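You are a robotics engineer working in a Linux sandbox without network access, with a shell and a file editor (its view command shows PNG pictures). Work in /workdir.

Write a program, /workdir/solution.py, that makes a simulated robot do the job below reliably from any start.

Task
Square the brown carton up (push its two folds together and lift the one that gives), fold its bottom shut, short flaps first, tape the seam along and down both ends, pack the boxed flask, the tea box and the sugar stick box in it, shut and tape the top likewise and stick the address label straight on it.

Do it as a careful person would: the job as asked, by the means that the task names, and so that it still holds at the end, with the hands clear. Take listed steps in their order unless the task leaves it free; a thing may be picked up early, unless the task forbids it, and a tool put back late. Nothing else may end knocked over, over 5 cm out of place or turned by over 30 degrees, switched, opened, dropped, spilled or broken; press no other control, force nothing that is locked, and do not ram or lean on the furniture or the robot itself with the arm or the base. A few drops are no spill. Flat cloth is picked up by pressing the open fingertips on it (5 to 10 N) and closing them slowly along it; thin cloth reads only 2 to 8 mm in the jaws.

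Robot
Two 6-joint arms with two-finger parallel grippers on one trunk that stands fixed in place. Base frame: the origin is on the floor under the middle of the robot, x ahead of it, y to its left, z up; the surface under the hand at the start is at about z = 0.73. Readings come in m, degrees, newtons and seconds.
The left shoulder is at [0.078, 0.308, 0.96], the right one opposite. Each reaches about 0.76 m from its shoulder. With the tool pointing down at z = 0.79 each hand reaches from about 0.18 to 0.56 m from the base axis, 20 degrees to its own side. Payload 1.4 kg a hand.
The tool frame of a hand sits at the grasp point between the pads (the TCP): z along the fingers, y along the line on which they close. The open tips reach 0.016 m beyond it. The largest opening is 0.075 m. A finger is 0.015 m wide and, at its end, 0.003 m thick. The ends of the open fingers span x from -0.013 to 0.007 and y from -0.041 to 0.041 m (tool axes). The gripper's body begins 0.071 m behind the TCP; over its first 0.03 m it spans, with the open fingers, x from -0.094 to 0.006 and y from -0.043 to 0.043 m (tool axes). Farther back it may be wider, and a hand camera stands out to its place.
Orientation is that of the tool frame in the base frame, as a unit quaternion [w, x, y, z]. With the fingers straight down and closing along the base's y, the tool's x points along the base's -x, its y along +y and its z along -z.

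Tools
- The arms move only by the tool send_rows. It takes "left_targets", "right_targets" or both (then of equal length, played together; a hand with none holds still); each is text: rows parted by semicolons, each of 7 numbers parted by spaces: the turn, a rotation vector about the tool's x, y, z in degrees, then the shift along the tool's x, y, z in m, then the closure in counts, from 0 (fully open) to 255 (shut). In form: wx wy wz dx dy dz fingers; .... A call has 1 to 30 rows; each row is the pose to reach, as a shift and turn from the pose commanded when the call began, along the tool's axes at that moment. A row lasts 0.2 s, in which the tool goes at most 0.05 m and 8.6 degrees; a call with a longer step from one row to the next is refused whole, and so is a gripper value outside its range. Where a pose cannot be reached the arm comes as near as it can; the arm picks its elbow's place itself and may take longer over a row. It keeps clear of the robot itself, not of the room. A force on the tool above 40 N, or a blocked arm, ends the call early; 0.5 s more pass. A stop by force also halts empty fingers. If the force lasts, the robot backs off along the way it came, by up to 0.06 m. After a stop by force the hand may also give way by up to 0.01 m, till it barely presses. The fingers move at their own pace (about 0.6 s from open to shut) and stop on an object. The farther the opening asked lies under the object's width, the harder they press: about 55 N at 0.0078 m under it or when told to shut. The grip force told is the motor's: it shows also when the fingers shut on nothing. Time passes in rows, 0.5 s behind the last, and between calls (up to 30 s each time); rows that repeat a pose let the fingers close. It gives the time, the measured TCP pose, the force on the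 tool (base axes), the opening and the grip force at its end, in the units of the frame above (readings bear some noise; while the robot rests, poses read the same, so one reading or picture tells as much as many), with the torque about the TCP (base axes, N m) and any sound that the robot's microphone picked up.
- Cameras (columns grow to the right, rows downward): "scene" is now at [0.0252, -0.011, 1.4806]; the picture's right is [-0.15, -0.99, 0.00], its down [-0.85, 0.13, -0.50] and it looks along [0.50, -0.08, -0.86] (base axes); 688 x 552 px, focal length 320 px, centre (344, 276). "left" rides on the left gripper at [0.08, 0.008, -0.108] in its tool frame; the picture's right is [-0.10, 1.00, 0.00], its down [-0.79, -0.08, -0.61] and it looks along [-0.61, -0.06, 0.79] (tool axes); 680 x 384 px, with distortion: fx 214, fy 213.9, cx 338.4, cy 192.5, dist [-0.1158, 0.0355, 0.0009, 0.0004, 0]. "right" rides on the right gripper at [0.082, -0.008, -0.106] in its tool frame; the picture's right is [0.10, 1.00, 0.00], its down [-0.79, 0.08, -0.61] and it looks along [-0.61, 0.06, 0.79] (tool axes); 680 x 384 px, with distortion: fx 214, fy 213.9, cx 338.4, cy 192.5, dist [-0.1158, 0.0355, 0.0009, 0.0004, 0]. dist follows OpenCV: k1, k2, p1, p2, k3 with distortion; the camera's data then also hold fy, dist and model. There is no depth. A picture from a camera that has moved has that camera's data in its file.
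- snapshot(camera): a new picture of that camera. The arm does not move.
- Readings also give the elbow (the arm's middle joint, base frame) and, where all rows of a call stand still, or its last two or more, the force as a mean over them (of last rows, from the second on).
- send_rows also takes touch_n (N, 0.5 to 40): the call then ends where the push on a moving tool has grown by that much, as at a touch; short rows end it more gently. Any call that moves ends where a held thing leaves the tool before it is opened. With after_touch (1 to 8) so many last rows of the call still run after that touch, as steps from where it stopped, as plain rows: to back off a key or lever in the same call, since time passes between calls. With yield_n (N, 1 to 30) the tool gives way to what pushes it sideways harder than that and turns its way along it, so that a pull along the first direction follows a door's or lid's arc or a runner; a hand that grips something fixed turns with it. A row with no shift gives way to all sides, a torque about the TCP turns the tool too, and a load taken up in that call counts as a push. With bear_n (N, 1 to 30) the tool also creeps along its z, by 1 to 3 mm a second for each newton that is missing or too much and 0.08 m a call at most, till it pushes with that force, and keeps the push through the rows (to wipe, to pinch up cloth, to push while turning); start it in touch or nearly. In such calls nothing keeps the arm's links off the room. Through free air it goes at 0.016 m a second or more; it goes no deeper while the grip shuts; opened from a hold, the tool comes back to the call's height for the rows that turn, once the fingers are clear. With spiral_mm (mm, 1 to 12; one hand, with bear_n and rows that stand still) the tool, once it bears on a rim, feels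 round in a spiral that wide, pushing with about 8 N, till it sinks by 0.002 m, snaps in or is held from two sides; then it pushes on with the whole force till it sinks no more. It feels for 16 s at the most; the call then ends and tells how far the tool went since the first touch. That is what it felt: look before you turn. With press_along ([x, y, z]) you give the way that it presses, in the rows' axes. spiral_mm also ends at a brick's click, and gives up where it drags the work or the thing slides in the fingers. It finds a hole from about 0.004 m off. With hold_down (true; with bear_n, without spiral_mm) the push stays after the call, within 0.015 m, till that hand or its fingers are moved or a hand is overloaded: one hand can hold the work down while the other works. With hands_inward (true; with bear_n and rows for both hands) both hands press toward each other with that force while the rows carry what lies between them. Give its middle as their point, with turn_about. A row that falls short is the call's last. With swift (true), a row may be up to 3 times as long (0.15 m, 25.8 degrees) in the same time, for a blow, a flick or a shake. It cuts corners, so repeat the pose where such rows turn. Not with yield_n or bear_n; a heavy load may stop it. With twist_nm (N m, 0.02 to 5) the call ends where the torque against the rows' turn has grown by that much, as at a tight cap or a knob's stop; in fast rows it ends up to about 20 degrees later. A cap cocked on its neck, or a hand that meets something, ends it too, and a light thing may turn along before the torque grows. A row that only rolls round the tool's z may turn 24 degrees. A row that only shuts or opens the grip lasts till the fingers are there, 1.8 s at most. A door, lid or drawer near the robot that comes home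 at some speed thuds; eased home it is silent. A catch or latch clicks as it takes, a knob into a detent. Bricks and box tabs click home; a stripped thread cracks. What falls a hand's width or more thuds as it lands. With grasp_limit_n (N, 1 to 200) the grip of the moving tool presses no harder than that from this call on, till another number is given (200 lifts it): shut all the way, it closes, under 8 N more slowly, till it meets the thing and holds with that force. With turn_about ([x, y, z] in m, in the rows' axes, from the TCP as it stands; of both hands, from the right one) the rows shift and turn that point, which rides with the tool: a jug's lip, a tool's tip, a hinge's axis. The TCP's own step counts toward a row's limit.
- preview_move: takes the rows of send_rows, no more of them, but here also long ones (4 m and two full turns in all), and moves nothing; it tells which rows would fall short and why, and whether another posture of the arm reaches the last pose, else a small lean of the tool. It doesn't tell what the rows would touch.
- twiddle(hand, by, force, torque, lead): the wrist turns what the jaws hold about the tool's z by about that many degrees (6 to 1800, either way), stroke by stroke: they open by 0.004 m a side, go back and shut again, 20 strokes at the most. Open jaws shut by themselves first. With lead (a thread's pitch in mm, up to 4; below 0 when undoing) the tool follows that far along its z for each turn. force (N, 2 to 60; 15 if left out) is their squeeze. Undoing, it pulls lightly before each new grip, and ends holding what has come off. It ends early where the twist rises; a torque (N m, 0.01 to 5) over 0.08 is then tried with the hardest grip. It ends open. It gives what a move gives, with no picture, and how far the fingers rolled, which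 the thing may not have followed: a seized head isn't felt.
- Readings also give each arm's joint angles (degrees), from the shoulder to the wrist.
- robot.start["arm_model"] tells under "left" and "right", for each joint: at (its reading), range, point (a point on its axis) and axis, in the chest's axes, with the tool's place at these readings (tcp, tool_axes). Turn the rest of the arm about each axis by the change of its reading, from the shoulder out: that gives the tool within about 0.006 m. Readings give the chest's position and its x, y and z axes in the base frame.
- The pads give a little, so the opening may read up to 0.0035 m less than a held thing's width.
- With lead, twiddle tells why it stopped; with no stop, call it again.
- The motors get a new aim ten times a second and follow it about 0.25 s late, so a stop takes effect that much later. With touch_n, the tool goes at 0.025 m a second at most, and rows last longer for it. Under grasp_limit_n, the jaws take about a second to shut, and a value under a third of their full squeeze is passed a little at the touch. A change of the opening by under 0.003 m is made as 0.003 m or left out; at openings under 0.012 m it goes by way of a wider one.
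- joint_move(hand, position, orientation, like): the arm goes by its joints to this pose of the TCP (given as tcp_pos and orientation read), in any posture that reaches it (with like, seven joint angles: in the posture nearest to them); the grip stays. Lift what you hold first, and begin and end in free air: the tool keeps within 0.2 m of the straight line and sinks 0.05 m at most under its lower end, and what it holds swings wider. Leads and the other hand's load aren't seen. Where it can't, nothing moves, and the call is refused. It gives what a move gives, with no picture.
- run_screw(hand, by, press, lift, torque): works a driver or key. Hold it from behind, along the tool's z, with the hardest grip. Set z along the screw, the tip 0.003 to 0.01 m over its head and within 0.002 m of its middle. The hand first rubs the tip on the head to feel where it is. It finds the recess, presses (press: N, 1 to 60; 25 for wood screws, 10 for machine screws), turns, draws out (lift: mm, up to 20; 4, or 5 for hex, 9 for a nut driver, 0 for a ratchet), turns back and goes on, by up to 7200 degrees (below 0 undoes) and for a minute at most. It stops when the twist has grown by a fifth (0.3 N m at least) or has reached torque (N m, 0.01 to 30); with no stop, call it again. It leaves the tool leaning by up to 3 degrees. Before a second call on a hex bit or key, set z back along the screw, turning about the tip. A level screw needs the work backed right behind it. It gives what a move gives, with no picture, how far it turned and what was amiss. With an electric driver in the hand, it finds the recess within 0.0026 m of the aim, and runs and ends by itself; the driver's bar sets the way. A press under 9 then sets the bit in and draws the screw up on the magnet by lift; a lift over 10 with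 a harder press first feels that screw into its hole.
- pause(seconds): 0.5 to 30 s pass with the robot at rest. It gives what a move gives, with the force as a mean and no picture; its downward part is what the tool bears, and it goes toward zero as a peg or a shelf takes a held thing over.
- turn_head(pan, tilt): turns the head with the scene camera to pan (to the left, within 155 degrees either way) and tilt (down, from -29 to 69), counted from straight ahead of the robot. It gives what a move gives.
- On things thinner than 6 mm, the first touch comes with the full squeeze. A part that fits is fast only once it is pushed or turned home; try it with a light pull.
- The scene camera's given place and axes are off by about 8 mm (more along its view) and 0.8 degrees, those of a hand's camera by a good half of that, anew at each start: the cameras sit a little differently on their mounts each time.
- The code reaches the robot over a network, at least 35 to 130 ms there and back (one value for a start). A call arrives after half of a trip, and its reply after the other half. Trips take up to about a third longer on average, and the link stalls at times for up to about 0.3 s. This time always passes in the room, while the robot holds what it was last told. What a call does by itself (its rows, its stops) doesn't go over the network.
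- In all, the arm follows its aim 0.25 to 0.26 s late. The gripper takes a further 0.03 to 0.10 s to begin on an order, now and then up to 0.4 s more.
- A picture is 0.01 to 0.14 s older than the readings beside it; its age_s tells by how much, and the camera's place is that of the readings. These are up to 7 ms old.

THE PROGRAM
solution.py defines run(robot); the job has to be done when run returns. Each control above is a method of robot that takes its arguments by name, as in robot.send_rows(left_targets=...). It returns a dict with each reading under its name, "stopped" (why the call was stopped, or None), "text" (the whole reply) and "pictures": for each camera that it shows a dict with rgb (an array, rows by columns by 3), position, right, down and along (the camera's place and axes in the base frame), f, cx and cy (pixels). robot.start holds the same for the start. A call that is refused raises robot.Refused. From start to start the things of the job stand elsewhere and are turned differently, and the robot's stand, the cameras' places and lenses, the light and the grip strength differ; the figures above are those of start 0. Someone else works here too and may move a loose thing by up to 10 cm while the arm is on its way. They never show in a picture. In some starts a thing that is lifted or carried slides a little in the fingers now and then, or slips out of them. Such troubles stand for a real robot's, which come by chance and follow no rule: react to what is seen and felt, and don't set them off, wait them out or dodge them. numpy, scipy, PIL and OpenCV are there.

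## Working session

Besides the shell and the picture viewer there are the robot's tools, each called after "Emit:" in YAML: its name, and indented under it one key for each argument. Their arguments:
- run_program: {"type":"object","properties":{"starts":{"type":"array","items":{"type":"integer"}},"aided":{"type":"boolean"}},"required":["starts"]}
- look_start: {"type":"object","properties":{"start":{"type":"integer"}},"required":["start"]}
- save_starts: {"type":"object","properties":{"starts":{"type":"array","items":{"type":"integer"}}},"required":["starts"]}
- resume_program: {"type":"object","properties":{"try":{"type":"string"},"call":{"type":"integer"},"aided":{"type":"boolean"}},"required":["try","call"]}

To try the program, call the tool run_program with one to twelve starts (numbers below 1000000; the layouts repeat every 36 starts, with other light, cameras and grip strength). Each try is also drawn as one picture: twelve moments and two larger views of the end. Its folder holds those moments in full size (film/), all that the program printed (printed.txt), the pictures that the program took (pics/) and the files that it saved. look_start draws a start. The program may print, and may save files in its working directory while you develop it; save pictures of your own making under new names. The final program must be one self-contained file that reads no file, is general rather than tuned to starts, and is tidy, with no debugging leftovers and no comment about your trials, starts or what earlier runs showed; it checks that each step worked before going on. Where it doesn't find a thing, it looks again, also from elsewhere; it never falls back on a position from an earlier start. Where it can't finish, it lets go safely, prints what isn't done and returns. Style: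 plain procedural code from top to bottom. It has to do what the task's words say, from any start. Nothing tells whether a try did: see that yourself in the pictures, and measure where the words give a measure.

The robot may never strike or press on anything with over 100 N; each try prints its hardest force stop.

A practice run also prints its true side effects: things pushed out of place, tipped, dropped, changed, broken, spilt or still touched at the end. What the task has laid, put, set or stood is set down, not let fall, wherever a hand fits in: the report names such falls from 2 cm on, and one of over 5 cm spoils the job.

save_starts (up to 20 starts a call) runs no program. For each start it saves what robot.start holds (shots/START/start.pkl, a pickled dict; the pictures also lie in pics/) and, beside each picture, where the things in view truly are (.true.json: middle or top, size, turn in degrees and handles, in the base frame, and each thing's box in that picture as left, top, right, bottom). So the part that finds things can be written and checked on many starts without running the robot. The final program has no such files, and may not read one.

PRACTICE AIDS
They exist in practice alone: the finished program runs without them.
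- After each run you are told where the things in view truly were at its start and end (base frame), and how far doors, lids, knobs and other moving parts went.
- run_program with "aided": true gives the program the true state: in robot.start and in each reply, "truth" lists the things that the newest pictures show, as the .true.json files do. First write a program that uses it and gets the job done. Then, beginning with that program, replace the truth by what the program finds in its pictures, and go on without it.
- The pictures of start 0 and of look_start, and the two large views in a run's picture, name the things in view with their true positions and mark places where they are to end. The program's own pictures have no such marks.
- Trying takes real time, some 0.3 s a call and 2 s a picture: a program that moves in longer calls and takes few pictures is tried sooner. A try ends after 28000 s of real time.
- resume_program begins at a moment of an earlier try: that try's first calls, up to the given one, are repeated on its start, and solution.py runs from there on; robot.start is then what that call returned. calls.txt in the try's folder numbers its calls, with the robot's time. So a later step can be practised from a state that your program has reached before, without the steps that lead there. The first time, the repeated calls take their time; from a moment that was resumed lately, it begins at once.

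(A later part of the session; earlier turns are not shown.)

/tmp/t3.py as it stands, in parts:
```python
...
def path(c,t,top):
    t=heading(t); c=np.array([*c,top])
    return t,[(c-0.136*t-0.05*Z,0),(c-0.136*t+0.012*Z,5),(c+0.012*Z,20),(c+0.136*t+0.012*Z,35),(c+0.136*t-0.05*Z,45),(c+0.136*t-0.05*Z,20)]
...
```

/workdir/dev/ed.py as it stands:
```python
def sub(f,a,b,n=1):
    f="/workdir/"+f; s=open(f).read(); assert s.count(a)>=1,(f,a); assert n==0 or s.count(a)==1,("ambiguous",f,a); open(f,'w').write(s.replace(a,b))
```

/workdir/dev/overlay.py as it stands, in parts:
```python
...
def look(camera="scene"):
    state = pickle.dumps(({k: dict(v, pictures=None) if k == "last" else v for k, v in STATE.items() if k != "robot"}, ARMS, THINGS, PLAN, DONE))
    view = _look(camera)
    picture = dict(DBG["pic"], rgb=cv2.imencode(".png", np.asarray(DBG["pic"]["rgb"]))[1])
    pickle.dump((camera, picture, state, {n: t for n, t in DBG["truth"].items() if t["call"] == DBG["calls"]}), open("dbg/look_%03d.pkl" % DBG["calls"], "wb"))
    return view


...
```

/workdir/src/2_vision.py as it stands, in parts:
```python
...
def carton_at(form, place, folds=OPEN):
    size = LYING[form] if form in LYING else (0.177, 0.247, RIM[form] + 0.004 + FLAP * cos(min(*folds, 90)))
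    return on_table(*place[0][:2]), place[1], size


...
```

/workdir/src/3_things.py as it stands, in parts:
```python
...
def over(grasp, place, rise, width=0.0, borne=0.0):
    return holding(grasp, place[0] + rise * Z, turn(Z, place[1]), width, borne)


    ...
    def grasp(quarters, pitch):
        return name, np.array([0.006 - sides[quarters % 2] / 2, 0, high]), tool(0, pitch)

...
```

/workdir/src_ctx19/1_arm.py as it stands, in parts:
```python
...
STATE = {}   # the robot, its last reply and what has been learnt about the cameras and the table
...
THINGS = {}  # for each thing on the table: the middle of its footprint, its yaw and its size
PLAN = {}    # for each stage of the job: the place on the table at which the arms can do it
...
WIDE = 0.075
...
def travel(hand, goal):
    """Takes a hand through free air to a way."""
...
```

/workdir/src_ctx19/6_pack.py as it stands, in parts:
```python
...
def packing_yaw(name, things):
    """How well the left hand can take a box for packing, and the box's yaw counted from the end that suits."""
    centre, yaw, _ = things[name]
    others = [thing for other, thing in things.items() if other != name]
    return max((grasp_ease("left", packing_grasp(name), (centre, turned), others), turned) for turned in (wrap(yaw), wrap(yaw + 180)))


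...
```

```bash
cd /workdir && cat src/3_things.py
```

```text
# ---------------------------------------------------------------- moving loose things

# A grasp is a thing's name with the TCP's place and the tool's axes in the thing's own frame.
WEIGHT = {"flask": 2.5, "tea": 0.7, "sugar": 1.0, "gun": 3.8}
GUN_BALLS = np.array([[0.033, 0.0075, 0.029, 0.06], [0.1, -0.035, 0.029, 0.036], [0.135, -0.045, 0.029, 0.03],
                      [-0.09, -0.018, 0.029, 0.02], [-0.135, -0.018, 0.029, 0.02]])
HANDLE = np.array([-0.052, -0.018, 0.026])
FOR_TAPING = ("gun", HANDLE, tool(180, 105))


def box_grasp(name, pitch, ahead):
    return name, np.array([ahead, 0, THINGS[name][2][2] - 0.004]), tool(0, pitch)


def holding(grasp, origin, axes, width=0.0, borne=1.0, push=(0, 0, 0), at=(0, 0, 0)):
    """The way that puts a grasped thing's frame at `origin`, bears part of its weight and pushes at its point `at`."""
    name, spot, grip = grasp
    weight, balance = borne * WEIGHT[name] * Z, np.array([0.02 * (name == "gun"), 0, 0.025])
    twist = np.cross(axes @ (balance - spot), weight) + np.cross(axes @ (at - spot), push)
    return way(origin + axes @ spot, axes @ grip, width, weight + push, twist=twist)


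def over(grasp, place, rise, width=0.0, borne=0.0):
    return holding(grasp, place[0] + rise * Z, turn(Z, place[1]), width, borne)


def cover(grasp, size=None):
    """Balls, in the tool's axes, that cover a grasped thing."""
    name, spot, grip = grasp
    balls = GUN_BALLS
    if name in BOXES:
        length, width, height = size
        balls = np.array([[x, 0, height / 2, 0.65 * width] for x in np.linspace(-0.5, 0.5, 4) * (length - width)])
    return [np.c_[(balls[:, :3] - spot) @ grip, balls[:, 3]]]


def grasp_ease(hand, grasp, place, things):
    return ease(hand, [over(grasp, place, rise, WIDE) for rise in (0, 0.075)], things)


def hovering(hand, place):
    """The way in which a held thing hangs over a place; higher if something tall stands close by."""
    ways = [over(ARMS[hand]["grasp"], place, rise, borne=1) for rise in (0.075, 0.11)]
    return max(ways, key=lambda option: ease(hand, [option], obstacles(), ARMS[hand]["held"]))


def pick_up(hand, grasp, yaw):
    """Takes a thing, whose yaw is counted as `yaw`, and lifts it a little."""
    name = grasp[0]
    place = THINGS[name] = (THINGS[name][0], yaw, THINGS[name][2])
    travel(hand, over(grasp, place, 0.06, WIDE))
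    view = look(hand)
    if find(name, view) and apart(place, THINGS[name]) < (0.022 if name == "gun" else 0.015):
        place = blend(place, (THINGS[name][0], yaw + wrap(THINGS[name][1] - yaw, 180)), 0 if name == "gun" else 0.6)
    else:
        rest(hand)
        survey(name, close_view=view)
        check(apart(place, THINGS[name]) < 0.012 and THINGS[name][2] == place[2], "the %s was moved" % name)
        travel(hand, over(grasp, place, 0.06, WIDE))
    move(hand, over(grasp, place, 0.04, WIDE), speed=0.06)
    trim(hand)
    move(hand, over(grasp, place, 0, WIDE), speed=0.06)
    if lag(hand)[2] > 0.006:
        trim(hand)
        move(hand, over(grasp, place, 0, WIDE), speed=0.06)
    check(lag(hand)[2] < 0.01, "the fingers don't get down beside the " + name)
    move(hand, over(grasp, place, 0), grasp_limit_n=200 if name == "gun" else 14)
    check(opening(hand) > 0.015, "the %s isn't in the jaws" % name)
    length, width, height = THINGS.pop(name)[2]
    if name in BOXES and abs(opening(hand) + 0.001 - height) < abs(opening(hand) + 0.001 - width):
        width, height = height, width
    ARMS[hand].update(held=cover(grasp, (length, width, height)), grasp=grasp, source=(*place[:2], (length, width, height)))
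    move(hand, over(grasp, place, 0.01, borne=1), hovering(hand, place), speed=0.08)
    glance()


def vacant(place, size):
    return all(gap((*place[:2], size), THINGS[name]) > 0.003 for name in BOXES if name in THINGS)


def put_down(hand, place):
    grasp = ARMS[hand]["grasp"]
    travel(hand, hovering(hand, place))
    glance()
    check(vacant(place, ARMS[hand]["source"][2]), "something lies where the %s is to go" % grasp[0])
    trim(hand)
    move(hand, over(grasp, place, 0.015, borne=1), speed=0.08)
    if lag(hand)[2] > 0.012:
        move(hand, hovering(hand, place), speed=0.08)
        raise Trouble("the %s doesn't get down to the table" % grasp[0])
    move(hand, over(grasp, place, 0, borne=1), over(grasp, place, -0.004), speed=0.05)
    width = min(opening(hand) + 0.025, WIDE)
    ARMS[hand]["held"] = []
    THINGS[grasp[0]] = (*place[:2], ARMS[hand]["source"][2])
    move(hand, over(grasp, place, 0, width))
    move(hand, over(grasp, place, 0.07, width), speed=0.1)


def put_back(hand):
    """Sets down what a hand holds where it came from, or on the nearest free spot."""
    (centre, yaw, size), grasp, things = ARMS[hand]["source"], ARMS[hand]["grasp"], obstacles()
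    spots = [(centre + distance * heading(angle), yaw + more) for distance in np.arange(0, 0.2, 0.03) for more in (0, -30, 30) for angle in range(0, 360, 45)]
    put_down(hand, max(spots, key=lambda spot: min(0.2, clear((*spot, np.minimum(size, (0.2, 0.1, 0.1))), things, 0.015) + 0.2, grasp_ease(hand, grasp, spot, things))))


def lay_flat(name):
    """Takes a box that stands on its end from the side, and lays it down."""
    centre, yaw, (*sides, length) = THINGS[name]
    things, high = obstacles(name), max(length / 2, 0.08)

    def grasp(quarters, pitch):
        return name, np.array([0.006 - sides[quarters % 2] / 2, 0, high]), tool(0, pitch)

    def rating(option):
        hand, quarters, pitch = option
        return grasp_ease(hand, grasp(quarters, pitch), (centre, yaw + 90 * quarters), things) - pitch / 50 + 3 * SIDE[hand] * centre[1]

    hand, quarters, pitch = max(product(HANDS, range(4), (12, 20, 28)), key=rating)
    THINGS[name] = centre, yaw + 90 * quarters, (sides[quarters % 2], sides[1 - quarters % 2], length)
    pick_up(hand, grasp(quarters, pitch), THINGS[name][1])
    size = length, *sorted(sides, key=lambda side: abs(opening(hand) + 0.001 - side))
    lying = name, np.array([high - length / 2, 0, size[2] / 2 - grasp(quarters, pitch)[1][0]]), tool(0, pitch + 90)
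    ARMS[hand].update(held=cover(lying, size), grasp=lying, source=(centre, yaw + 90 * quarters, size))
    put_back(hand)
    rest(hand)
    survey(name)


def let_go(hand):
    """Sets down what a hand holds, or opens it, and draws it back."""
    untrim(hand)
    if ARMS[hand]["held"] and opening(hand) > 0.015:
        put_back(hand)
    else:
        (p, R), width = pose(hand), min(opening(hand) + 0.015, WIDE)
        ARMS[hand]["held"] = []
        move(hand, *[way(p, R, width)] * 3, way(p - 0.06 * R[:, 2] + 0.02 * Z, R, width), speed=0.08)


def gun_grasp(start, goal, things):
    """How well the gun can be carried from one place to another, and the best grasp for that."""
    best = -np.inf, None
    for axes in [tool(0, pitch) for pitch in (65, 55, 72, 45, 38)] + [tool(180, pitch) for pitch in (105, 90, 75)]:
        rating = min(grasp_ease("right", ("gun", HANDLE, axes), place, things) for place in (start, goal))
        if rating > best[0]:
            best = rating, ("gun", HANDLE, axes)
    return best


def leading(hold, part, turned, tip, width=0.0):
    """The right hand on the gun, which is part of the way to its working place, turned, and tipped over about its length.
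    The hold is a spot on the gun, the end to which the hand points, and the hand's pitch, swing and lean."""
    (centre, yaw, _), (roll, droop), (spot, end, pitch, swing, lean) = THINGS["gun"], STATE["attitude"], hold
    grip = gun_frame((0, 0, 0), roll, droop)[1].T @ turn(Z, swing) @ turn(X, lean) @ tool(end, pitch)
    x = *(centre + part * (PLAN["gun"][0] + 0.04 * X - centre))[:2], yaw + turned
    middle, axes = gun_frame(x, roll + tip, np.interp(abs(tip), (0, 55, 84), (droop, 0, 19)))
    p, R = middle + axes @ spot, axes @ grip
    lowest = (p + R @ TIP)[2] - abs(R[2, 1]) * (width / 2 + 0.003)
    return way(p + max(TABLE + 0.003 - lowest, 0) * Z, R, width)


def best_stroke():
    """The hold on the gun's handle or roller, and the stroke, that gain most. The hand may be askew, to reach further."""
    (centre, yaw, _), (roll, droop), things = THINGS["gun"], STATE["attitude"], obstacles("gun")
    middle, axes = gun_frame((0, 0, 0), roll, droop)
    parts = [middle - TABLE * Z + part @ axes.T for part in (ROLL, NOSE)]
    bulk = [(centre + turn(Z, yaw) @ (part.mean(0) * (1, 1, 0)), yaw, np.r_[np.ptp(part, axis=0)[:2], part[:, 2].max()] - 0.015) for part in parts]
    strokes = [(part, turned, 0) for part in (1, 0.6, 0.3) for turned in (part * wrap(PLAN["gun"][1] - yaw), 0)]
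    strokes += [(1, turned, {90: -55, 180: 84, 270: 55}[roll]) for turned in range(-175, 176, 25) if roll]
    spots = [(x, -0.018, 0) for x in (-0.075, -0.1, -0.13)] + [(0.1415, -0.0505, 0)]
    best = -np.inf, None, None
    for hold in product(spots, (0, 180), (42, 55, 70, 90, 105, 118), (0, -25, 25), (0, -25, 25, -48, 48)):
        roller = hold[0][0] > 0
        askew = abs(hold[3]) + abs(hold[4]) + 30 * roller
        reach = min(ease("right", [leading(hold, 0, 0, 0, WIDE)], things + bulk[:2 - roller]), 0.5)
        for part, turned, tip in strokes:
            gain = 0.15 * part + (0.6 - abs(turned) / 500 if tip else 0.15 * bool(turned)) - askew / 100 - abs(hold[0][0])
            if reach + gain > best[0] and not (askew and tip or roller and turned):
                p, R = leading(hold, part, turned, tip)[:2]
                rating = min(reach, ease("right", [leading(hold, part, turned, 0), way(p, R, 0.05), way(p - 0.07 * R[:, 2] + 0.02 * Z, R, 0.05)], things))
                best = max(best, (rating + gain, hold, (part, turned, tip)))
    check(best[0] > -2, "the gun lies out of reach")
    return best[1:]


def lead_gun():
    """Draws the gun over the table toward its working place, and there tips it on to its next side unless it lies flat."""
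    hold, (part, turned, tip) = best_stroke()
    (p, R), steps = leading(hold, 0, 0, 0, WIDE)[:2], np.linspace(0.125, 1, 8)
    travel("right", way(p - 0.05 * R[:, 2] + 0.03 * Z, R, WIDE))
    move("right", way(p - 0.04 * R[:, 2], R), speed=0.08)
    trim("right")
    move("right", way(p, R), speed=0.06)
    move("right", leading(hold, 0, 0, 0, 0.055), leading(hold, 0, 0, 0), speed=0.03, grasp_limit_n=15 if any(hold[3:]) or hold[0][0] > 0 else 200)
    move("right", *[leading(hold, k * part, k * turned, 0) for k in steps], *[leading(hold, part, turned, k * tip) for k in steps], speed=0.06, spin=25)
    width = min(opening("right") + 0.03, WIDE)
    p, R = leading(hold, part, turned, tip, width)[:2]
    THINGS["gun"] = blend(THINGS["gun"], PLAN["gun"], part)[0], THINGS["gun"][1] + turned, THINGS["gun"][2]
    move("right", *[way(p, R, width)] * 4, way(p - 0.08 * R[:, 2], R, width), speed=0.06)
    rest("right")


def shift_gun(goal):
    """Carries the gun to a place. If it lies too far out or not on its side plate, that is put right first."""
    for _ in range(8):
        rating, grasp = gun_grasp(THINGS["gun"], goal, obstacles("gun"))
        if STATE["attitude"] == ON_PLATE and (rating > 0.15 or apart(THINGS["gun"], PLAN["gun"]) < 0.07):
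            pick_up("right", grasp, THINGS["gun"][1])
            put_down("right", goal)
            rest("right")
            survey("gun")
            return
        lead_gun()
        survey("gun")
    raise Trouble("the gun can't be laid flat within reach")


def towing(box, hold, up, width=0.0):
    """A hand from above on a standing flap. The hold is the flap's number, the place along it, and the hand's swing and pitch."""
    flap, along, swing, pitch = hold
    outward = box[1] + 90 * (flap + 1)
    R, tip = tool(outward + swing, pitch), box[0] + turn(Z, outward) @ [(0.1218, 0.0868)[flap % 2], along, up]
    return way(tip - R @ TIP, R, width)


def tow(place):
    """Draws the open carton by one of its flaps to a place, or as far toward it as one hold reaches."""
    start, things, goal = find_carton(), obstacles("carton"), on_rim(STATE["form"], place)

    def rating(option):
        hand, part, *hold = option
        return part + 0.2 * (hold[0] % 2) + min(0.6, ease(hand, [towing(box, hold, up, 0.05) for box in (start, blend(start, goal, part)) for up in (0.055, 0.12)], things))

    hand, part, *hold = max(product(HANDS, (1, 0.6), range(4), (0, -0.045, 0.045), (-90, 90), (75, 62, 90, 110, 125)), key=rating)
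    goal = blend(start, goal, part)
    travel(hand, towing(start, hold, 0.125, 0.06))
    confirm_carton()
    move(hand, towing(start, hold, 0.058, 0.06), speed=0.08)
    move(hand, towing(start, hold, 0.058), grasp_limit_n=40)
    check(opening(hand) > 0.0012, "a flap isn't in the jaws")
    move(hand, *[towing(blend(start, goal, part), hold, 0.06) for part in np.linspace(0.1, 1, 10)], speed=0.06, spin=20)
    note_carton(STATE["form"], goal)
    move(hand, *[towing(goal, hold, up, 0.04) for up in (0.06, 0.06, 0.06, 0.125)], speed=0.08)
    rest(hand)
    return find_carton()


def dragging(place, spot, rise=0.0, push=(0, 0, 0)):
    """Open fingertips on a spot of the carton's top: a point in the carton's frame, and the hand's swing."""
    *point, swing = spot
    R, tip = tool(place[1] + swing, 80), on_table(*place[0][:2]) + turn(Z, place[1]) @ point + rise * Z
    return way(tip - R @ TIP, R, WIDE, push, tip)


def drag(start, goal, spots, press):
    """Slides the carton over the table with fingertips pressed on each hand's spot. Only two hands can turn it."""
    def through(*stages, speed):
        follow({hand: [dragging(blend(start, goal, part), spot, rise, press * (0.45 * pull * pulls[hand] - down * Z))
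                       for part, rise, down, pull in stages] for hand, spot in spots.items()}, speed=speed, spin=20)

    goal, pulls = blend(start, goal, 1 + min(0.4, 0.02 / len(spots) / apart(start, goal))), {}
    for hand, spot in spots.items():
        shift = dragging(goal, spot)[0] - dragging(start, spot)[0]
        pulls[hand] = shift / max(np.linalg.norm(shift), 0.02)
        travel(hand, dragging(start, spot, 0.05))
    confirm_carton()
    through((0, 0.015, 0, 0), speed=0.08)
    trim(*spots)
    through((0, 0, 0, 0), (0, 0, 1, 0), speed=0.05)
    through(*[(part, 0, 1, 1) for part in (0, 0.25, 0.5, 0.75, 1)], speed=0.06)
    through((1, 0, 1, 0), (1, 0, 0, 0), (1, 0.06, 0, 0), speed=0.08)


def slide_to(goal):
    """Slides the shut carton to a place, unless it is near enough, and returns how it then stands."""
    box = find_carton(SHUT)
    for _ in range(3):
        if apart(box, (goal[0], box[1])) > 0.02:
            ends, spots = (box, (goal[0], box[1])), [(-0.6 * off, off, RIM[STATE["form"]] + 0.004, 0) for off in (0, 0.03, 0.06, 0.09)]
            spot = max(spots, key=lambda option: min(ease("right", [dragging(end, option, 0.06) for end in ends], obstacles("carton")), 0.3))
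            drag(*ends, {"right": spot}, 8)
            note_carton(STATE["form"], (goal[0], box[1]), SHUT)
            rest("right")
            box = find_carton(SHUT)
    return box
```

```bash
cd /workdir && cat src/8_plan.py src/9_run.py && cat dev/overlay.py | head -220
```

```text
# ---------------------------------------------------------------- where the work is done

def clear(thing, things, overhang):
    """How well a footprint keeps off the things and on the table, on the scale of `ease`."""
    corners = posed([block(0, thing[2])], *thing[0][:2], thing[1])[0]
    near, left = STATE["edges"]
    return min(corners[:, 0].min() - near + overhang, left - corners[:, 1].max() + overhang, *[gap(thing, other) for other in things]) / 0.02


def choose(stage, x, y, yaw, turns, *ratings, span=0.12, step=0.02):
    """Plans a stage at the place near a nominal one whose worst rating is best. A place chosen before is preferred."""
    steps = np.arange(-span, span + 0.001, step)
    options = [(np.hypot(dx, dy) / 0.4 + abs(more) / 100, (on_table(x + dx, y + dy), yaw + more)) for dx in steps for dy in steps for more in turns]
    if stage in PLAN:
        options.append((np.hypot(*(PLAN[stage][0][:2] - (x, y))) / 0.4 - 0.3, PLAN[stage]))
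    score = -np.inf
    for cost, place in sorted(options, key=lambda option: option[0]):
        value = 0.8
        for rating in ratings:
            if value - cost > score:
                value = min(value, rating(place))
        if value - cost > score:
            PLAN[stage], score = place, value - cost
            STATE.setdefault("scores", {})[stage] = value
    return PLAN[stage]


def make_plan():
    """Chooses the places, given the things that stay where they are. Returns the footprints that the boxes have to keep off."""
    fixed, zones = obstacles(*BOXES, "flat", "carton", "gun"), []
    centre, yaw, _ = STATE["gun place"]
    back = choose("gun back", *centre[:2], yaw, (0, -9, 9, -17, 17), lambda place: gun_grasp(place, place, fixed)[0] + 0.4, span=0.02)
    choose("gun", 0.42, -0.5, 65, (0, -10, 10, -20), lambda place: clear((*place, (0.2, 0.1, 0.06)), fixed, 0.015),
           lambda place: grasp_ease("right", FOR_TAPING, place, fixed), lambda place: gun_grasp(back, place, fixed)[0] + 0.4)
    near = fixed + [(*PLAN["gun"], (0.307, 0.125, 0.058))]

    def stands(place, overhang=0.07):
        return clear(carton_at("upright", place), fixed, overhang)

    for form in ("upright",) if "bottom taped" in DONE else ("upright", "bottom up"):
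        shut = choose("shut " + form, 0.455, -0.15, 5, (0, -7, 7), stands, lambda place: folding_ease(on_rim(form, place), near))
        tape = choose("tape " + form, 0.46, -0.13, 60, (0, -5, 7, 14), stands, lambda place: stands(blend(shut, place, 0.5)),
                      lambda place: taping_ease(on_rim(form, place), fixed),
                      lambda place: 1 if form == "upright" else tumbling_ease(place, place, HIGH_HOLD, near))
        if form == "bottom up":
            zones += [carton_at(form, blend(shut, tape, part)) for part in (0, 0.5, 1)]
    pack = choose("pack", 0.44, -0.08, 50, (0, -15, 15), lambda place: stands(place, 0.09), lambda place: packing_ease(place, fixed),
                  lambda place: pinching_ease(on_rim("upright", place), near),
                  lambda place: standing_ease("on end", place, (place[0], place[1] - 90), near, 3)[0])
    tipped = (pack[0], pack[1] - 90)
    zones.append(carton_at("upright", THINGS["carton"] if STATE["form"] == "upright" else pack))
    if STATE["form"] not in ("on end", "upright"):
        centre, yaw = (THINGS["carton"] if "bottom taped" in DONE else PLAN["tape bottom up"])[:2]
        PLAN.pop("lift", None)
        start = choose("lift", *centre[:2], yaw, (0, -7, -14), stands, lambda place: 0.3 + tumbling_ease(place, place, LOW_HOLD, near), span=0.1)
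        on_end = choose("on end", 0.43, -0.11, 0, (0, -10, -20), lambda place: clear(carton_at("on end", place), fixed, 0.07),
                        lambda place: 0.4 + min(clear(part, fixed, 0.15) for part in swept(start, place) + trail("on end", place, tipped)),
                        lambda place: tumbling_ease(start, place, TIPPING[1:] + ((90, 0.05, 0.03),), near),
                        lambda place: min(standing_ease("on end", (place[0] + off * X, place[1]), tipped, near)[0] for off in (-0.035, 0.02)))
        zones += [carton_at("bottom up", start), carton_at("on end", on_end), *swept(start, on_end), *trail("on end", on_end, tipped)]
    if "flat" in THINGS:
        flat, around = THINGS["flat"], obstacles(*BOXES, "flat")

        def turnable(spot, yaw):
            return turning_ease(((spot, flat[1]), (spot, yaw)), around) + 0.3

        centre, yaw = choose("square", *flat[0][:2], flat[1], [0] + [yaw - flat[1] for yaw in range(-15, 21, 5)], *squaring_ratings(around),
                             lambda place: 1 if abs(place[1] - flat[1]) < 5 else max(turnable(*place), 0.5), span=0.16)
        spot = choose("turn", *centre[:2], yaw, (0,), lambda place: clear((*place, flat[2]), around, 0.16),
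                      lambda place: min(turnable(*place), turnable(place[0] + 0.02 * (X - Y), yaw)))[0]
        zones += [flat, squaring_zone((centre, yaw)), (centre + (SPAN / 2 + 0.07) * heading(yaw + 90), yaw, (0.2, 0.14, 0.1))]
        if abs(yaw - flat[1]) > 5 and turning_ease((flat, (centre, yaw)), around) < 0:
            zones += [(spot, turned, flat[2]) for turned in (flat[1], yaw)]
    if "top taped" in DONE:
        centre, yaw, _ = THINGS["carton"]
        choose("label", *centre[:2], yaw, (0,), stands, lambda place: labelling_ease(place, fixed), span=0.16)
    return zones


def parked(name, things, zones):
    """How well a box keeps out of the way and lies ready for packing."""
    others = [thing for other, thing in things.items() if other not in (name, "flat", "carton")]
    room_left = min(clear(things[name], zones + others, 0.025), 1)
    return room_left if room_left < 0 else min(room_left, packing_yaw(name, {**dict(enumerate(others)), name: things[name], "carton": zones_carton(zones)})[0])


def zones_carton(zones):
    return carton_at("upright", THINGS["carton"] if STATE["form"] == "upright" else PLAN["pack"])


def shifting_grasp(name, goal, things):
    """The best hand, grasp and pair of yaws to take a box from where it lies to a goal."""
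    others = [thing for other, thing in things.items() if other != name]
    options = []
    for hand in HANDS:
        for pitch, ahead in ((70, 0), (85, 0), (55, 0), (45, -0.03), (40, -0.04)):
            grasp = box_grasp(name, pitch, ahead)
            ends = [max((grasp_ease(hand, grasp, (place[0], yaw), others), yaw) for yaw in (wrap(place[1]), wrap(place[1] + 180)))
                    for place in (things[name], goal)]
            options.append((min(ends[0][0], ends[1][0]), hand, grasp, ends[0][1], ends[1][1]))
            if options[-1][0] > 0.6:
                return options[-1]
    return max(options, key=lambda option: option[0])


def parking_moves(zones):
    """A few moves after which all boxes that lie on the table are well parked."""
    names = [name for name in BOXES if name in THINGS]
    near, left = STATE["edges"]
    chance, best, score = np.random.default_rng(0), [], min([parked(name, THINGS, zones) for name in names] + [1])
    for _ in range(60):
        if score > 0.25 - 0.15 * len(best):
            break
        things, moves, worst = dict(THINGS), [], 1
        for name in chance.permutation(names):
            if parked(name, things, zones) < 0.3 or chance.random() < 0.2:
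                spots = [(on_table(*chance.uniform((near + 0.04, 0.05), (0.6, min(left - 0.03, 0.42)))), chance.uniform(-100, 20), things[name][2]) for _ in range(80)]
                goal = max(spots, key=lambda spot: parked(name, {**things, name: spot}, zones) - apart(spot, things[name]))
                rating, *shift = shifting_grasp(name, goal, things)
                things[name], worst = goal, min(worst, rating + 0.3)
                moves.append((goal, *shift))
        value = min(worst, *[parked(name, things, zones) for name in names]) - 0.15 * len(moves)
        if value > score:
            best, score = moves, value
    STATE.setdefault("scores", {})["park"] = score
    return best


def prepare(*needed):
    """Looks at the table, plans the places and moves boxes that are in the way."""
    if "carton" in THINGS:
        find_carton()
    survey(*needed, *[name for name in BOXES if name not in DONE])
    for name in BOXES:
        if name in THINGS and STATE["form"] == "upright" and gap((THINGS[name][0], 0, (0, 0)), THINGS["carton"]) < 0:
            del THINGS[name]
            DONE.add(name)
        elif name in THINGS and THINGS[name][2][2] > THINGS[name][2][0]:
            lay_flat(name)
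    moves = parking_moves(make_plan())
    for goal, hand, grasp, yaw, goal_yaw in moves:
        rest(*[other for other in HANDS if other != hand])
        pick_up(hand, grasp, yaw)
        put_down(hand, (goal[0], goal_yaw))
    if moves:
        rest(*HANDS)
        survey(*[name for name in needed if name not in DONE])


# ---------------------------------------------------------------- the job

STEPS = [("find the things", get_bearings, lambda: "bearings" in DONE),
         ("square the carton", square_carton, lambda: STATE["form"] != "flat" and (STATE["form"] != "lying" or STATE["shear"] > -22)),
         ("stand it bottom up", stand_bottom_up, lambda: STATE["form"] not in ("flat", "lying")),
         ("shut and tape the bottom", lambda: shut_and_tape("bottom"), lambda: "bottom taped" in DONE),
         ("lay it on its end", lay_on_end, lambda: STATE["form"] in ("on end", "upright")),
         ("stand it upright", stand_upright, lambda: STATE["form"] == "upright"),
         ("pack the flask", lambda: pack("flask"), lambda: "flask" in DONE),
         ("pack the tea", lambda: pack("tea"), lambda: "tea" in DONE),
         ("pack the sugar", lambda: pack("sugar"), lambda: "sugar" in DONE),
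         ("shut and tape the top", lambda: shut_and_tape("top"), lambda: "top taped" in DONE),
         ("put the gun back", return_gun, lambda: "gun back" in DONE),
         ("stick the label on", stick_label, lambda: "label" in DONE)]
ATTEMPTS = 6


def begin(robot):
    for record in (STATE, THINGS, PLAN, DONE):
        record.clear()
    STATE.update({"robot": robot, "last": robot.start, "table colour": {}, "mount": {camera: np.zeros(6) for camera in ("scene", *HANDS)},
                  "form": "flat", "folds": OPEN, "bent": np.zeros(4), "sealed": False, "strips": 0})
    THINGS.update(unseen=(on_table(0.6, -0.2), 0, (0.8, 1.4, 0.08)), leaflet=(on_table(0.7, -0.2), 0, (0.2, 0.8, 0.27)))
    for hand in HANDS:
        ARMS[hand] = {"offset": np.zeros(6), "shift": np.zeros(3), "trim": np.zeros(6), "held": [], "aim": read_pose(hand), "adrift": False}
        ARMS[hand].update(way=way(*read_pose(hand), WIDE), home=joints(hand))


def stand_back():
    """Frees both hands and takes them aside."""
    for action in (let_go, rest, let_go, rest):
        for hand in HANDS:
            try:
                if not at_rest(hand):
                    action(hand)
            except (Trouble, STATE["robot"].Refused) as trouble:
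                print("Drawing the %s hand back: %s." % (hand, trouble))


def run(robot):
    begin(robot)
    attempts, upset = {name: 0 for name, _, _ in STEPS}, False
    while True:
        to_do = [(name, step) for name, step, done in STEPS if not done()]
        if not to_do:
            print("The carton is packed, taped and labelled.")
            return
        name, step = to_do[0]
        if attempts[name] == ATTEMPTS:
            print("Not done: %s." % ", ".join(name for name, _ in to_do))
            return
        try:
            if upset and "bearings" in DONE:
                recognise_carton()
            else:
                step()
                attempts[name] += 1
            upset = False
        except (Trouble, robot.Refused) as trouble:
            print("Trying to %s: %s." % (name, trouble))
            attempts[name] += 1
            upset = True
            stand_back()


# ================================================================ debug overlay
import sys, os, pickle, time, traceback, base64, zlib
DBG = {"calls": 0, "truth": {}, "told": {}, "ang": "", "n": 0}
LOGF = open("log.txt", "w")
os.makedirs("dbg", exist_ok=True)
NAMES = {"boxed flask": "flask", "tea box": "tea", "sugar stick box": "sugar", "red tape gun": "gun", "label feeder": "feeder", "address label": "label",
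         "brown carton": "C", "brown carton inside": "in"}


def log(*words):
    LOGF.write(("%d %.0fs " % (DBG["calls"], STATE["last"]["time_s"] if "last" in STATE else 0)) + " ".join(str(w) for w in words).replace(", ", ",") + "\n")
    LOGF.flush()


def mm(v):
    return (np.asarray(v) * 1000).round().astype(int).tolist()


class Spy:
    def __init__(s, robot):
        s.robot, s.start, s.Refused = robot, robot.start, robot.Refused
        s.note(robot.start)

    def note(s, r):
        for t in r.get("truth", []) or []:
            DBG["truth"][NAMES.get(t["name"], t["name"].replace("brown carton ", ""))] = dict(t, call=DBG["calls"])

    def __getattr__(s, name):
        def call(**k):
            DBG["calls"] += 1
            r = getattr(s.robot, name)(**k)
            s.note(r)
            for key in r:
                if "out of reach" in key:
                    log("SHORT", where(), key[:5], r[key][:110])
            if r.get("heard"):
                DBG["heard"] = DBG.get("heard", "") + " " + str(r["heard"])
            if name == "snapshot":
                DBG["pic"] = r["pictures"][k["camera"]]
                if KEEP:
                    cv2.imwrite("dbg/%03d_%s_%s.jpg" % (DBG["calls"], k["camera"], DBG.get("tag") or where().split(":")[0]), np.asarray(DBG["pic"]["rgb"])[:, :, ::-1], [1, 92])
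            return r
        return call


def where():
    f = sys._getframe(1)
    while f.f_code.co_name in ("move", "both", "travel", "rest", "roll", "follow", "call", "look", "logged", "snap", "survey", "find_carton", "find", "check", "accept_carton", "glance", "__getattr__") and f.f_back:
        f = f.f_back
    return "%s:%d" % (f.f_code.co_name, f.f_lineno)


def changes():
    s, T = "", DBG["truth"]
    for n, t in T.items():
        if "now" in t or t["call"] != DBG["calls"] or (n == "C" and "in" in T and T["in"]["call"] == DBG["calls"] and STATE["form"] in RIM):
            continue
        v = np.r_[np.array(t.get("centre", t.get("top"))) * 1000, t.get("yaw", 0), t.get("tilt", 0)]
        if n == "in" and STATE["form"] not in RIM:
            continue
        if n in DBG["told"] and np.abs(v - DBG["told"][n]).max() > 3.5:
            s += " %s=%s" % (n, v.round().astype(int).tolist())
        if n not in DBG["told"] or np.abs(v - DBG["told"][n]).max() > 3.5:
            DBG["told"][n] = v
    for n, t in sorted(T.items()):
        if "now" in t and n not in ("back wall", "right wall") and t["call"] == DBG["calls"]:
            k = ("k" if "back" in n else n[0]) + n.split()[1][0]
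            if abs(t["now"] - DBG["told"].get(k, 0)) > 2.5:
                DBG["told"][k] = t["now"]
                s += " %s=%d" % (k, t["now"])
    return s


def snap(camera="scene", tag=None):
    DBG["tag"] = tag
    STATE["robot"].snapshot(camera=camera)
    DBG["tag"] = None


_follow = follow


def follow(paths, **k):
    at, trouble = where(), None
    if sys._getframe(2).f_code.co_name == "travel":
        at += "T"
    try:
        _follow(paths, **k)
    except Trouble as e:
        trouble = e
    s = at
    for h in HANDS:
        if h in paths or ARMS[h]["way"][3].any():
            dev = np.linalg.norm(rotvec(read_pose(h)[1] @ ARMS[h]["aim"][1].T))
            s += " |%s%s e%s r%.0f%s F%s o%.1f" % (h[0].upper(), mm(pose(h)[0]) if h in paths else "", mm(lag(h)), skew(h), " D%.1f" % dev if dev > 17 else "", np.round(STATE["last"][h + "_wrist_force"]).astype(int).tolist(), 1000 * opening(h))
    if "right" in paths and sys._getframe(2).f_code.co_name == "roll":
        s += " ro%s" % mm(roller_on(sys._getframe(2).f_locals["box"]))
    log(s, "|" + changes(), DBG.pop("heard", ""), "STOP %s" % trouble if trouble else "")
    if trouble or at.split(":")[0] in SNAP:
        snap("scene", at.replace(":", "_"))
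    if trouble:
        raise trouble


_look = look


def look(camera="scene"):
    state = pickle.dumps(({k: dict(v, pictures=None) if k == "last" else v for k, v in STATE.items() if k != "robot"}, ARMS, THINGS, PLAN, DONE))
    view = _look(camera)
    picture = dict(DBG["pic"], rgb=cv2.imencode(".png", np.asarray(DBG["pic"]["rgb"]))[1])
    pickle.dump((camera, picture, state, {n: t for n, t in DBG["truth"].items() if t["call"] == DBG["calls"]}), open("dbg/look_%03d.pkl" % DBG["calls"], "wb"))
    return view


_find = find


def find(name, view, tipped=False):
    seen = _find(name, view, tipped)
    t, s = DBG["truth"].get(name), ""
    if tipped and not seen:
        return seen
    if seen:
        s = "%s %.0f" % (mm(THINGS[name][0][:2]), THINGS[name][1]) + " TIPPED" * tipped
        if name == "gun" and (STATE["attitude"][0] or t and t["tilt"] > 8):
            s += " %s/%s" % (STATE["attitude"], t and (t["tilt"], t["centre"][2]))
    if seen and t and t["call"] == DBG["calls"]:
        s += " err %s %.0f" % (mm(THINGS[name][0][:2] - t["centre"][:2]), wrap(THINGS[name][1] - t["yaw"] - 90 * (name in ("feeder", "leaflet")), 180))
    old = DBG.get("f" + name)
    DBG["f" + name] = THINGS.get(name) if seen else None
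    if not seen or old is None or apart(old, THINGS[name]) > 0.008 or sys._getframe(1).f_code.co_name == "pick_up":
        DBG["finds"] = DBG.get("finds", "") + " [%s %.2f %s]" % (name, seen, s)
    if sys._getframe(1).f_code.co_name not in ("survey", "<listcomp>", "find_either_way") and DBG.get("finds"):
        log("  find", DBG.pop("finds", ""))
    return seen


_survey = survey


def survey(*needed, **k):
    try:
        return _survey(*needed, **k)
    finally:
        log("  survey", DBG.pop("finds", ""), changes())


_accept_carton, _match_carton, _bare_length, _find_label = accept_carton, match_carton, bare_length, find_label


def match_carton(view, form, folds, wide):
    found = _match_carton(view, form, folds, wide)
    if wide:
        DBG["wide"] = DBG.get("wide", "") + " %s:%.2f" % (form, found[0])
    return found


def accept_carton(match, form, x):
    try:
        return _accept_carton(match, form, x)
    finally:
        t, s = DBG["truth"].get("in"), ""
        if t and t["call"] == DBG["calls"] and form in RIM:
            s = "err %s %.0f" % (mm(x[:2] - t["top"][:2]), wrap(x[2] - t["yaw"] - 90, 180))
        log("  carton", where(), form, "%.2f" % match, mm(x[:2]), "%.0f" % x[2], "sh%.0f" % x[3], s, DBG.pop("wide", ""), changes())


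def bare_length(*a):
    length = _bare_length(*a)
    log("  BARE", mm(length))
    return length


def find_label(*a):
    label, match = _find_label(*a)
    t = DBG["truth"].get("label")
    log("  LABEL %.2f" % match, mm(label[0][:2]), "%.0f" % label[1], "true %s %.0f" % (mm(t["centre"]), t["yaw"]) if t else "")
    return label, match


_note_slip = note_slip


def note_slip():
    try:
        _note_slip()
    finally:
        (p, R), t, s = pose("right"), DBG["truth"].get("gun"), ""
        for _, spot, grip in (FOR_TAPING, ARMS["right"]["grasp"]):
            s += " err%s tilt %.1f" % (mm(p + R @ grip.T @ (0.029 * Z - spot) - (t["centre"] if t else 0)), np.degrees(np.arccos((R @ grip.T)[2, 2])))
        log("  SLIP", mm(spot - HANDLE), "%.1f" % rotvec(grip @ FOR_TAPING[2].T)[1], s, "true", t and t["tilt"])


_make_plan = make_plan


def make_plan(*a):
    STATE["scores"], t = {}, time.time()
    zones = _make_plan(*a)
    log("  plan", *["%s=%s%d(%.1f)" % (n, mm(p[0][:2]), p[1], STATE["scores"][n]) for n, p in PLAN.items() if n in STATE["scores"] and DBG.get("p" + n) is not p and not DBG.update({"p" + n: p})], "%.1fs" % (time.time() - t))
    return zones


_calibrate_arm = calibrate_arm


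def calibrate_arm(hand, *a):
    try:
        _calibrate_arm(hand, *a)
    finally:
        log("  calib", hand, ARMS[hand]["offset"].round(1).tolist(), mm(ARMS[hand]["shift"]), mm(STATE["mount"][hand]))


_check = check


def check(worked, complaint):
```

```bash
cd /workdir && cp -r src src_ctx20 && cat dev/mk.py && cat dev/ed.py && python3 -m pyflakes --version; python3 -c "import pylint" ; sed -n 220,300p dev/overlay.py
```

```text
#!/usr/bin/env python3
"""mk.py [until=N] [snap=f1,f2] [resume=RUN:CALL] [ex=file] [clean] -> solution.py"""
import sys, glob, base64, zlib, py_compile
a = dict(x.split("=", 1) if "=" in x else (x, 1) for x in sys.argv[1:])
s = "".join(open(f).read() for f in sorted(glob.glob("/workdir/src/[0-9]_*.py")))
if "clean" not in a:
    res = None
    if "resume" in a:
        run, call = a["resume"].split(":")
        res = (int(call), base64.b64encode(zlib.compress(open(f"/workdir/runs/{run}/dbg/ck_{call}.pkl", "rb").read())).decode())
    s += "\nTRIES, UNTIL, SNAP, KEEP, RESUME = %d, %d, %r, True, %r\n" % (int(a.get("tries", 6)), int(a.get("until", 99)), a.get("snap", "").split(","), res)
    s += open("/workdir/dev/overlay.py").read()
    if "ex" in a: s += open("/workdir/dev/" + a["ex"]).read()
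open("/workdir/solution.py", "w").write(s); py_compile.compile("/workdir/solution.py", doraise=True)
def sub(f,a,b,n=1):
    f="/workdir/"+f; s=open(f).read(); assert s.count(a)>=1,(f,a); assert n==0 or s.count(a)==1,("ambiguous",f,a); open(f,'w').write(s.replace(a,b))
def check(worked, complaint):
    if not worked:
        log("TROUBLE", where(), complaint)
        snap("scene", "trouble")
    _check(worked, complaint)


class Done(Exception):
    pass


def checkpoint(name, extra=None):
    state = {k: v for k, v in STATE.items() if k not in ("robot", "last")}
    pickle.dump((state, ARMS, THINGS, PLAN, DONE), open("dbg/ck_%d.pkl" % DBG["calls"], "wb"))
    log("=====", name, "real %.0fs" % (time.time() - T0))


def logged(number, name, step):
    def logged():
        if number > UNTIL:
            raise Done()
        checkpoint("%d %s" % (number, name), number)
        step()
    return logged


ATTEMPTS = TRIES
STEPS = [(name, logged(number, name, step), done) for number, (name, step, done) in enumerate(STEPS)]
_run, _begin, T0 = run, begin, time.time()


def begin(robot):
    _begin(robot)
    if RESUME:
        state, arms, things, plan, done = pickle.loads(zlib.decompress(base64.b64decode(RESUME[1])))
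        DBG["calls"] = RESUME[0]
        THINGS.clear()
        STATE.update(state), [ARMS[h].update(arms[h]) for h in HANDS], THINGS.update(things), PLAN.update(plan)
        DONE.update(done)


def run(robot):
    try:
        if "experiment" in globals():
            robot = Spy(robot)
            begin(robot)
            experiment(robot)
        else:
            _run(Spy(robot))
    except Done:
        pass
    except Exception:
        log("Traceback", [(f.name, f.lineno) for f in traceback.extract_tb(sys.exc_info()[2])], repr(sys.exc_info()[1]))
        print(traceback.format_exc()[-100:])
    log("END real %.0fs" % (time.time() - T0))
python3.13: No module named pyflakes
Traceback (most recent call last):
  File "<string>", line 1, in <module>
    import pylint
ModuleNotFoundError: No module named 'pylint'
```

```bash
cd /workdir/dev && cat > unused.py <<'EOF'
"""lists unused locals, args and globals in the clean build"""
import ast, glob
s = "".join(open(f).read() for f in sorted(glob.glob("/workdir/src/[0-9]_*.py")))
t = ast.parse(s)
loads = {n.id for n in ast.walk(t) if isinstance(n, ast.Name) and isinstance(n.ctx, ast.Load)}
for n in t.body:
    if isinstance(n, ast.FunctionDef) and n.name not in loads: print("unused function", n.name)
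    if isinstance(n, ast.Assign):
        for m in ast.walk(n):
            if isinstance(m, ast.Name) and isinstance(m.ctx, ast.Store) and m.id not in loads: print("unused global", m.id)
    if isinstance(n, (ast.Import, ast.ImportFrom)):
        for a in n.names:
            if (a.asname or a.name).split(".")[0] not in loads: print("unused import", a.name)
for f in ast.walk(t):
    if isinstance(f, ast.FunctionDef):
        l = {n.id for n in ast.walk(f) if isinstance(n, ast.Name) and isinstance(n.ctx, ast.Load)}
        st = {n.id for n in ast.walk(f) if isinstance(n, ast.Name) and isinstance(n.ctx, ast.Store)} | {a.arg for a in f.args.args}
        u = [x for x in st - l if x != "_"]
        if u: print(f.name, u)
import builtins
defined = {n.id for n in ast.walk(t) if isinstance(n, ast.Name) and isinstance(n.ctx, ast.Store)} | {n.name for n in ast.walk(t) if isinstance(n, (ast.FunctionDef, ast.ClassDef))} | {a.arg for n in ast.walk(t) if isinstance(n, ast.arguments) for a in n.args + n.kwonlyargs + [x for x in (n.vararg, n.kwarg) if x]} | {(a.asname or a.name) for n in ast.walk(t) if isinstance(n, (ast.Import, ast.ImportFrom)) for a in n.names} | {n.name for n in ast.walk(t) if isinstance(n, ast.ExceptHandler)}
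print("undefined", loads - defined - set(dir(builtins)))
EOF
cat > /tmp/e1.py <<'EOF'
import sys; sys.path.insert(0,'/workdir/dev')
from ed import sub
sub("src/3_things.py", """    travel(hand, over(grasp, place, 0.06, WIDE))
    view = look(hand)""", """    hover = max(0.06, place[2][2] - grasp[1][2] + 0.025)
    travel(hand, over(grasp, place, hover, WIDE))
    view = look(hand)""")
sub("src/3_things.py", """        travel(hand, over(grasp, place, 0.06, WIDE))
    move""", """        travel(hand, over(grasp, place, hover, WIDE))
    move""")
sub("src/8_plan.py", """            STATE.setdefault("scores", {})[stage] = value\n""", "")
sub("src/8_plan.py", """    STATE.setdefault("scores", {})["park"] = score\n""", "")
sub("src/8_plan.py", """    return room_left if room_left < 0 else min(room_left, packing_yaw(name, {**dict(enumerate(others)), name: things[name], "carton": zones_carton(zones)})[0])


def zones_carton(zones):
    return carton_at("upright", THINGS["carton"] if STATE["form"] == "upright" else PLAN["pack"])
""", """    return room_left if room_left < 0 else min(room_left, packing_yaw(name, {**dict(enumerate(others)), name: things[name], "carton": carton_for_packing()})[0])
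""")
sub("src/8_plan.py", """def make_plan():""", """def carton_for_packing():
    return carton_at("upright", THINGS["carton"] if STATE["form"] == "upright" else PLAN["pack"])


def make_plan():""")
sub("src/8_plan.py", """    zones.append(carton_at("upright", THINGS["carton"] if STATE["form"] == "upright" else pack))""", """    zones.append(carton_for_packing())""")
sub("dev/mk.py", """    res = None
""", """    res = None
    s = s.replace("            PLAN[stage], score = place, value - cost\\n", "            PLAN[stage], score = place, value - cost\\n            STATE.setdefault('scores', {})[stage] = value\\n")
""")
EOF
python3 /tmp/e1.py && python3 unused.py; grep -n "scores" *.py | head
```

```text
unused function run
undefined set()
dry.py:52:        N.STATE["scores"]={}
dry.py:55:        if name.startswith("squar"): out.append("plan "+" ".join("%s%d"%(k[:2]+k[5:6],round(10*v)) for k,v in N.STATE["scores"].items() if v<.55)+"".join(" %s(%d %d %d)"%(k[:2],*N.PLAN[k][0][:2]*100,N.PLAN[k][1]) for k in("square","shut bottom up","tape bottom up","on end","pack")))
dry.py:56:        if name.startswith("stick"): out.append("lab %.1f"%N.STATE["scores"]["label"])
mk.py:8:    s = s.replace("            PLAN[stage], score = place, value - cost\n", "            PLAN[stage], score = place, value - cost\n            STATE.setdefault('scores', {})[stage] = value\n")
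overlay.py:201:    STATE["scores"], t = {}, time.time()
overlay.py:203:    log("  plan", *["%s=%s%d(%.1f)" % (n, mm(p[0][:2]), p[1], STATE["scores"][n]) for n, p in PLAN.items() if n in STATE["scores"] and DBG.get("p" + n) is not p and not DBG.update({"p" + n: p})], "%.1fs" % (time.time() - t))
sq.py:8:    N.make_plan(); a=(N.PLAN["square"],N.STATE["scores"]["square"]); sc=dict(N.STATE["scores"]); del N.PLAN["square"]; ch=N.choose
sq.py:10:    N.make_plan(); b=(N.PLAN["square"],N.STATE["scores"]["square"]); f=N.THINGS["flat"]
sq2.py:11:    N.make_plan(); sc=N.STATE["scores"]
```

```bash
cd /workdir && python3 dev/mk.py tries=5
```

```text
(no output)
```

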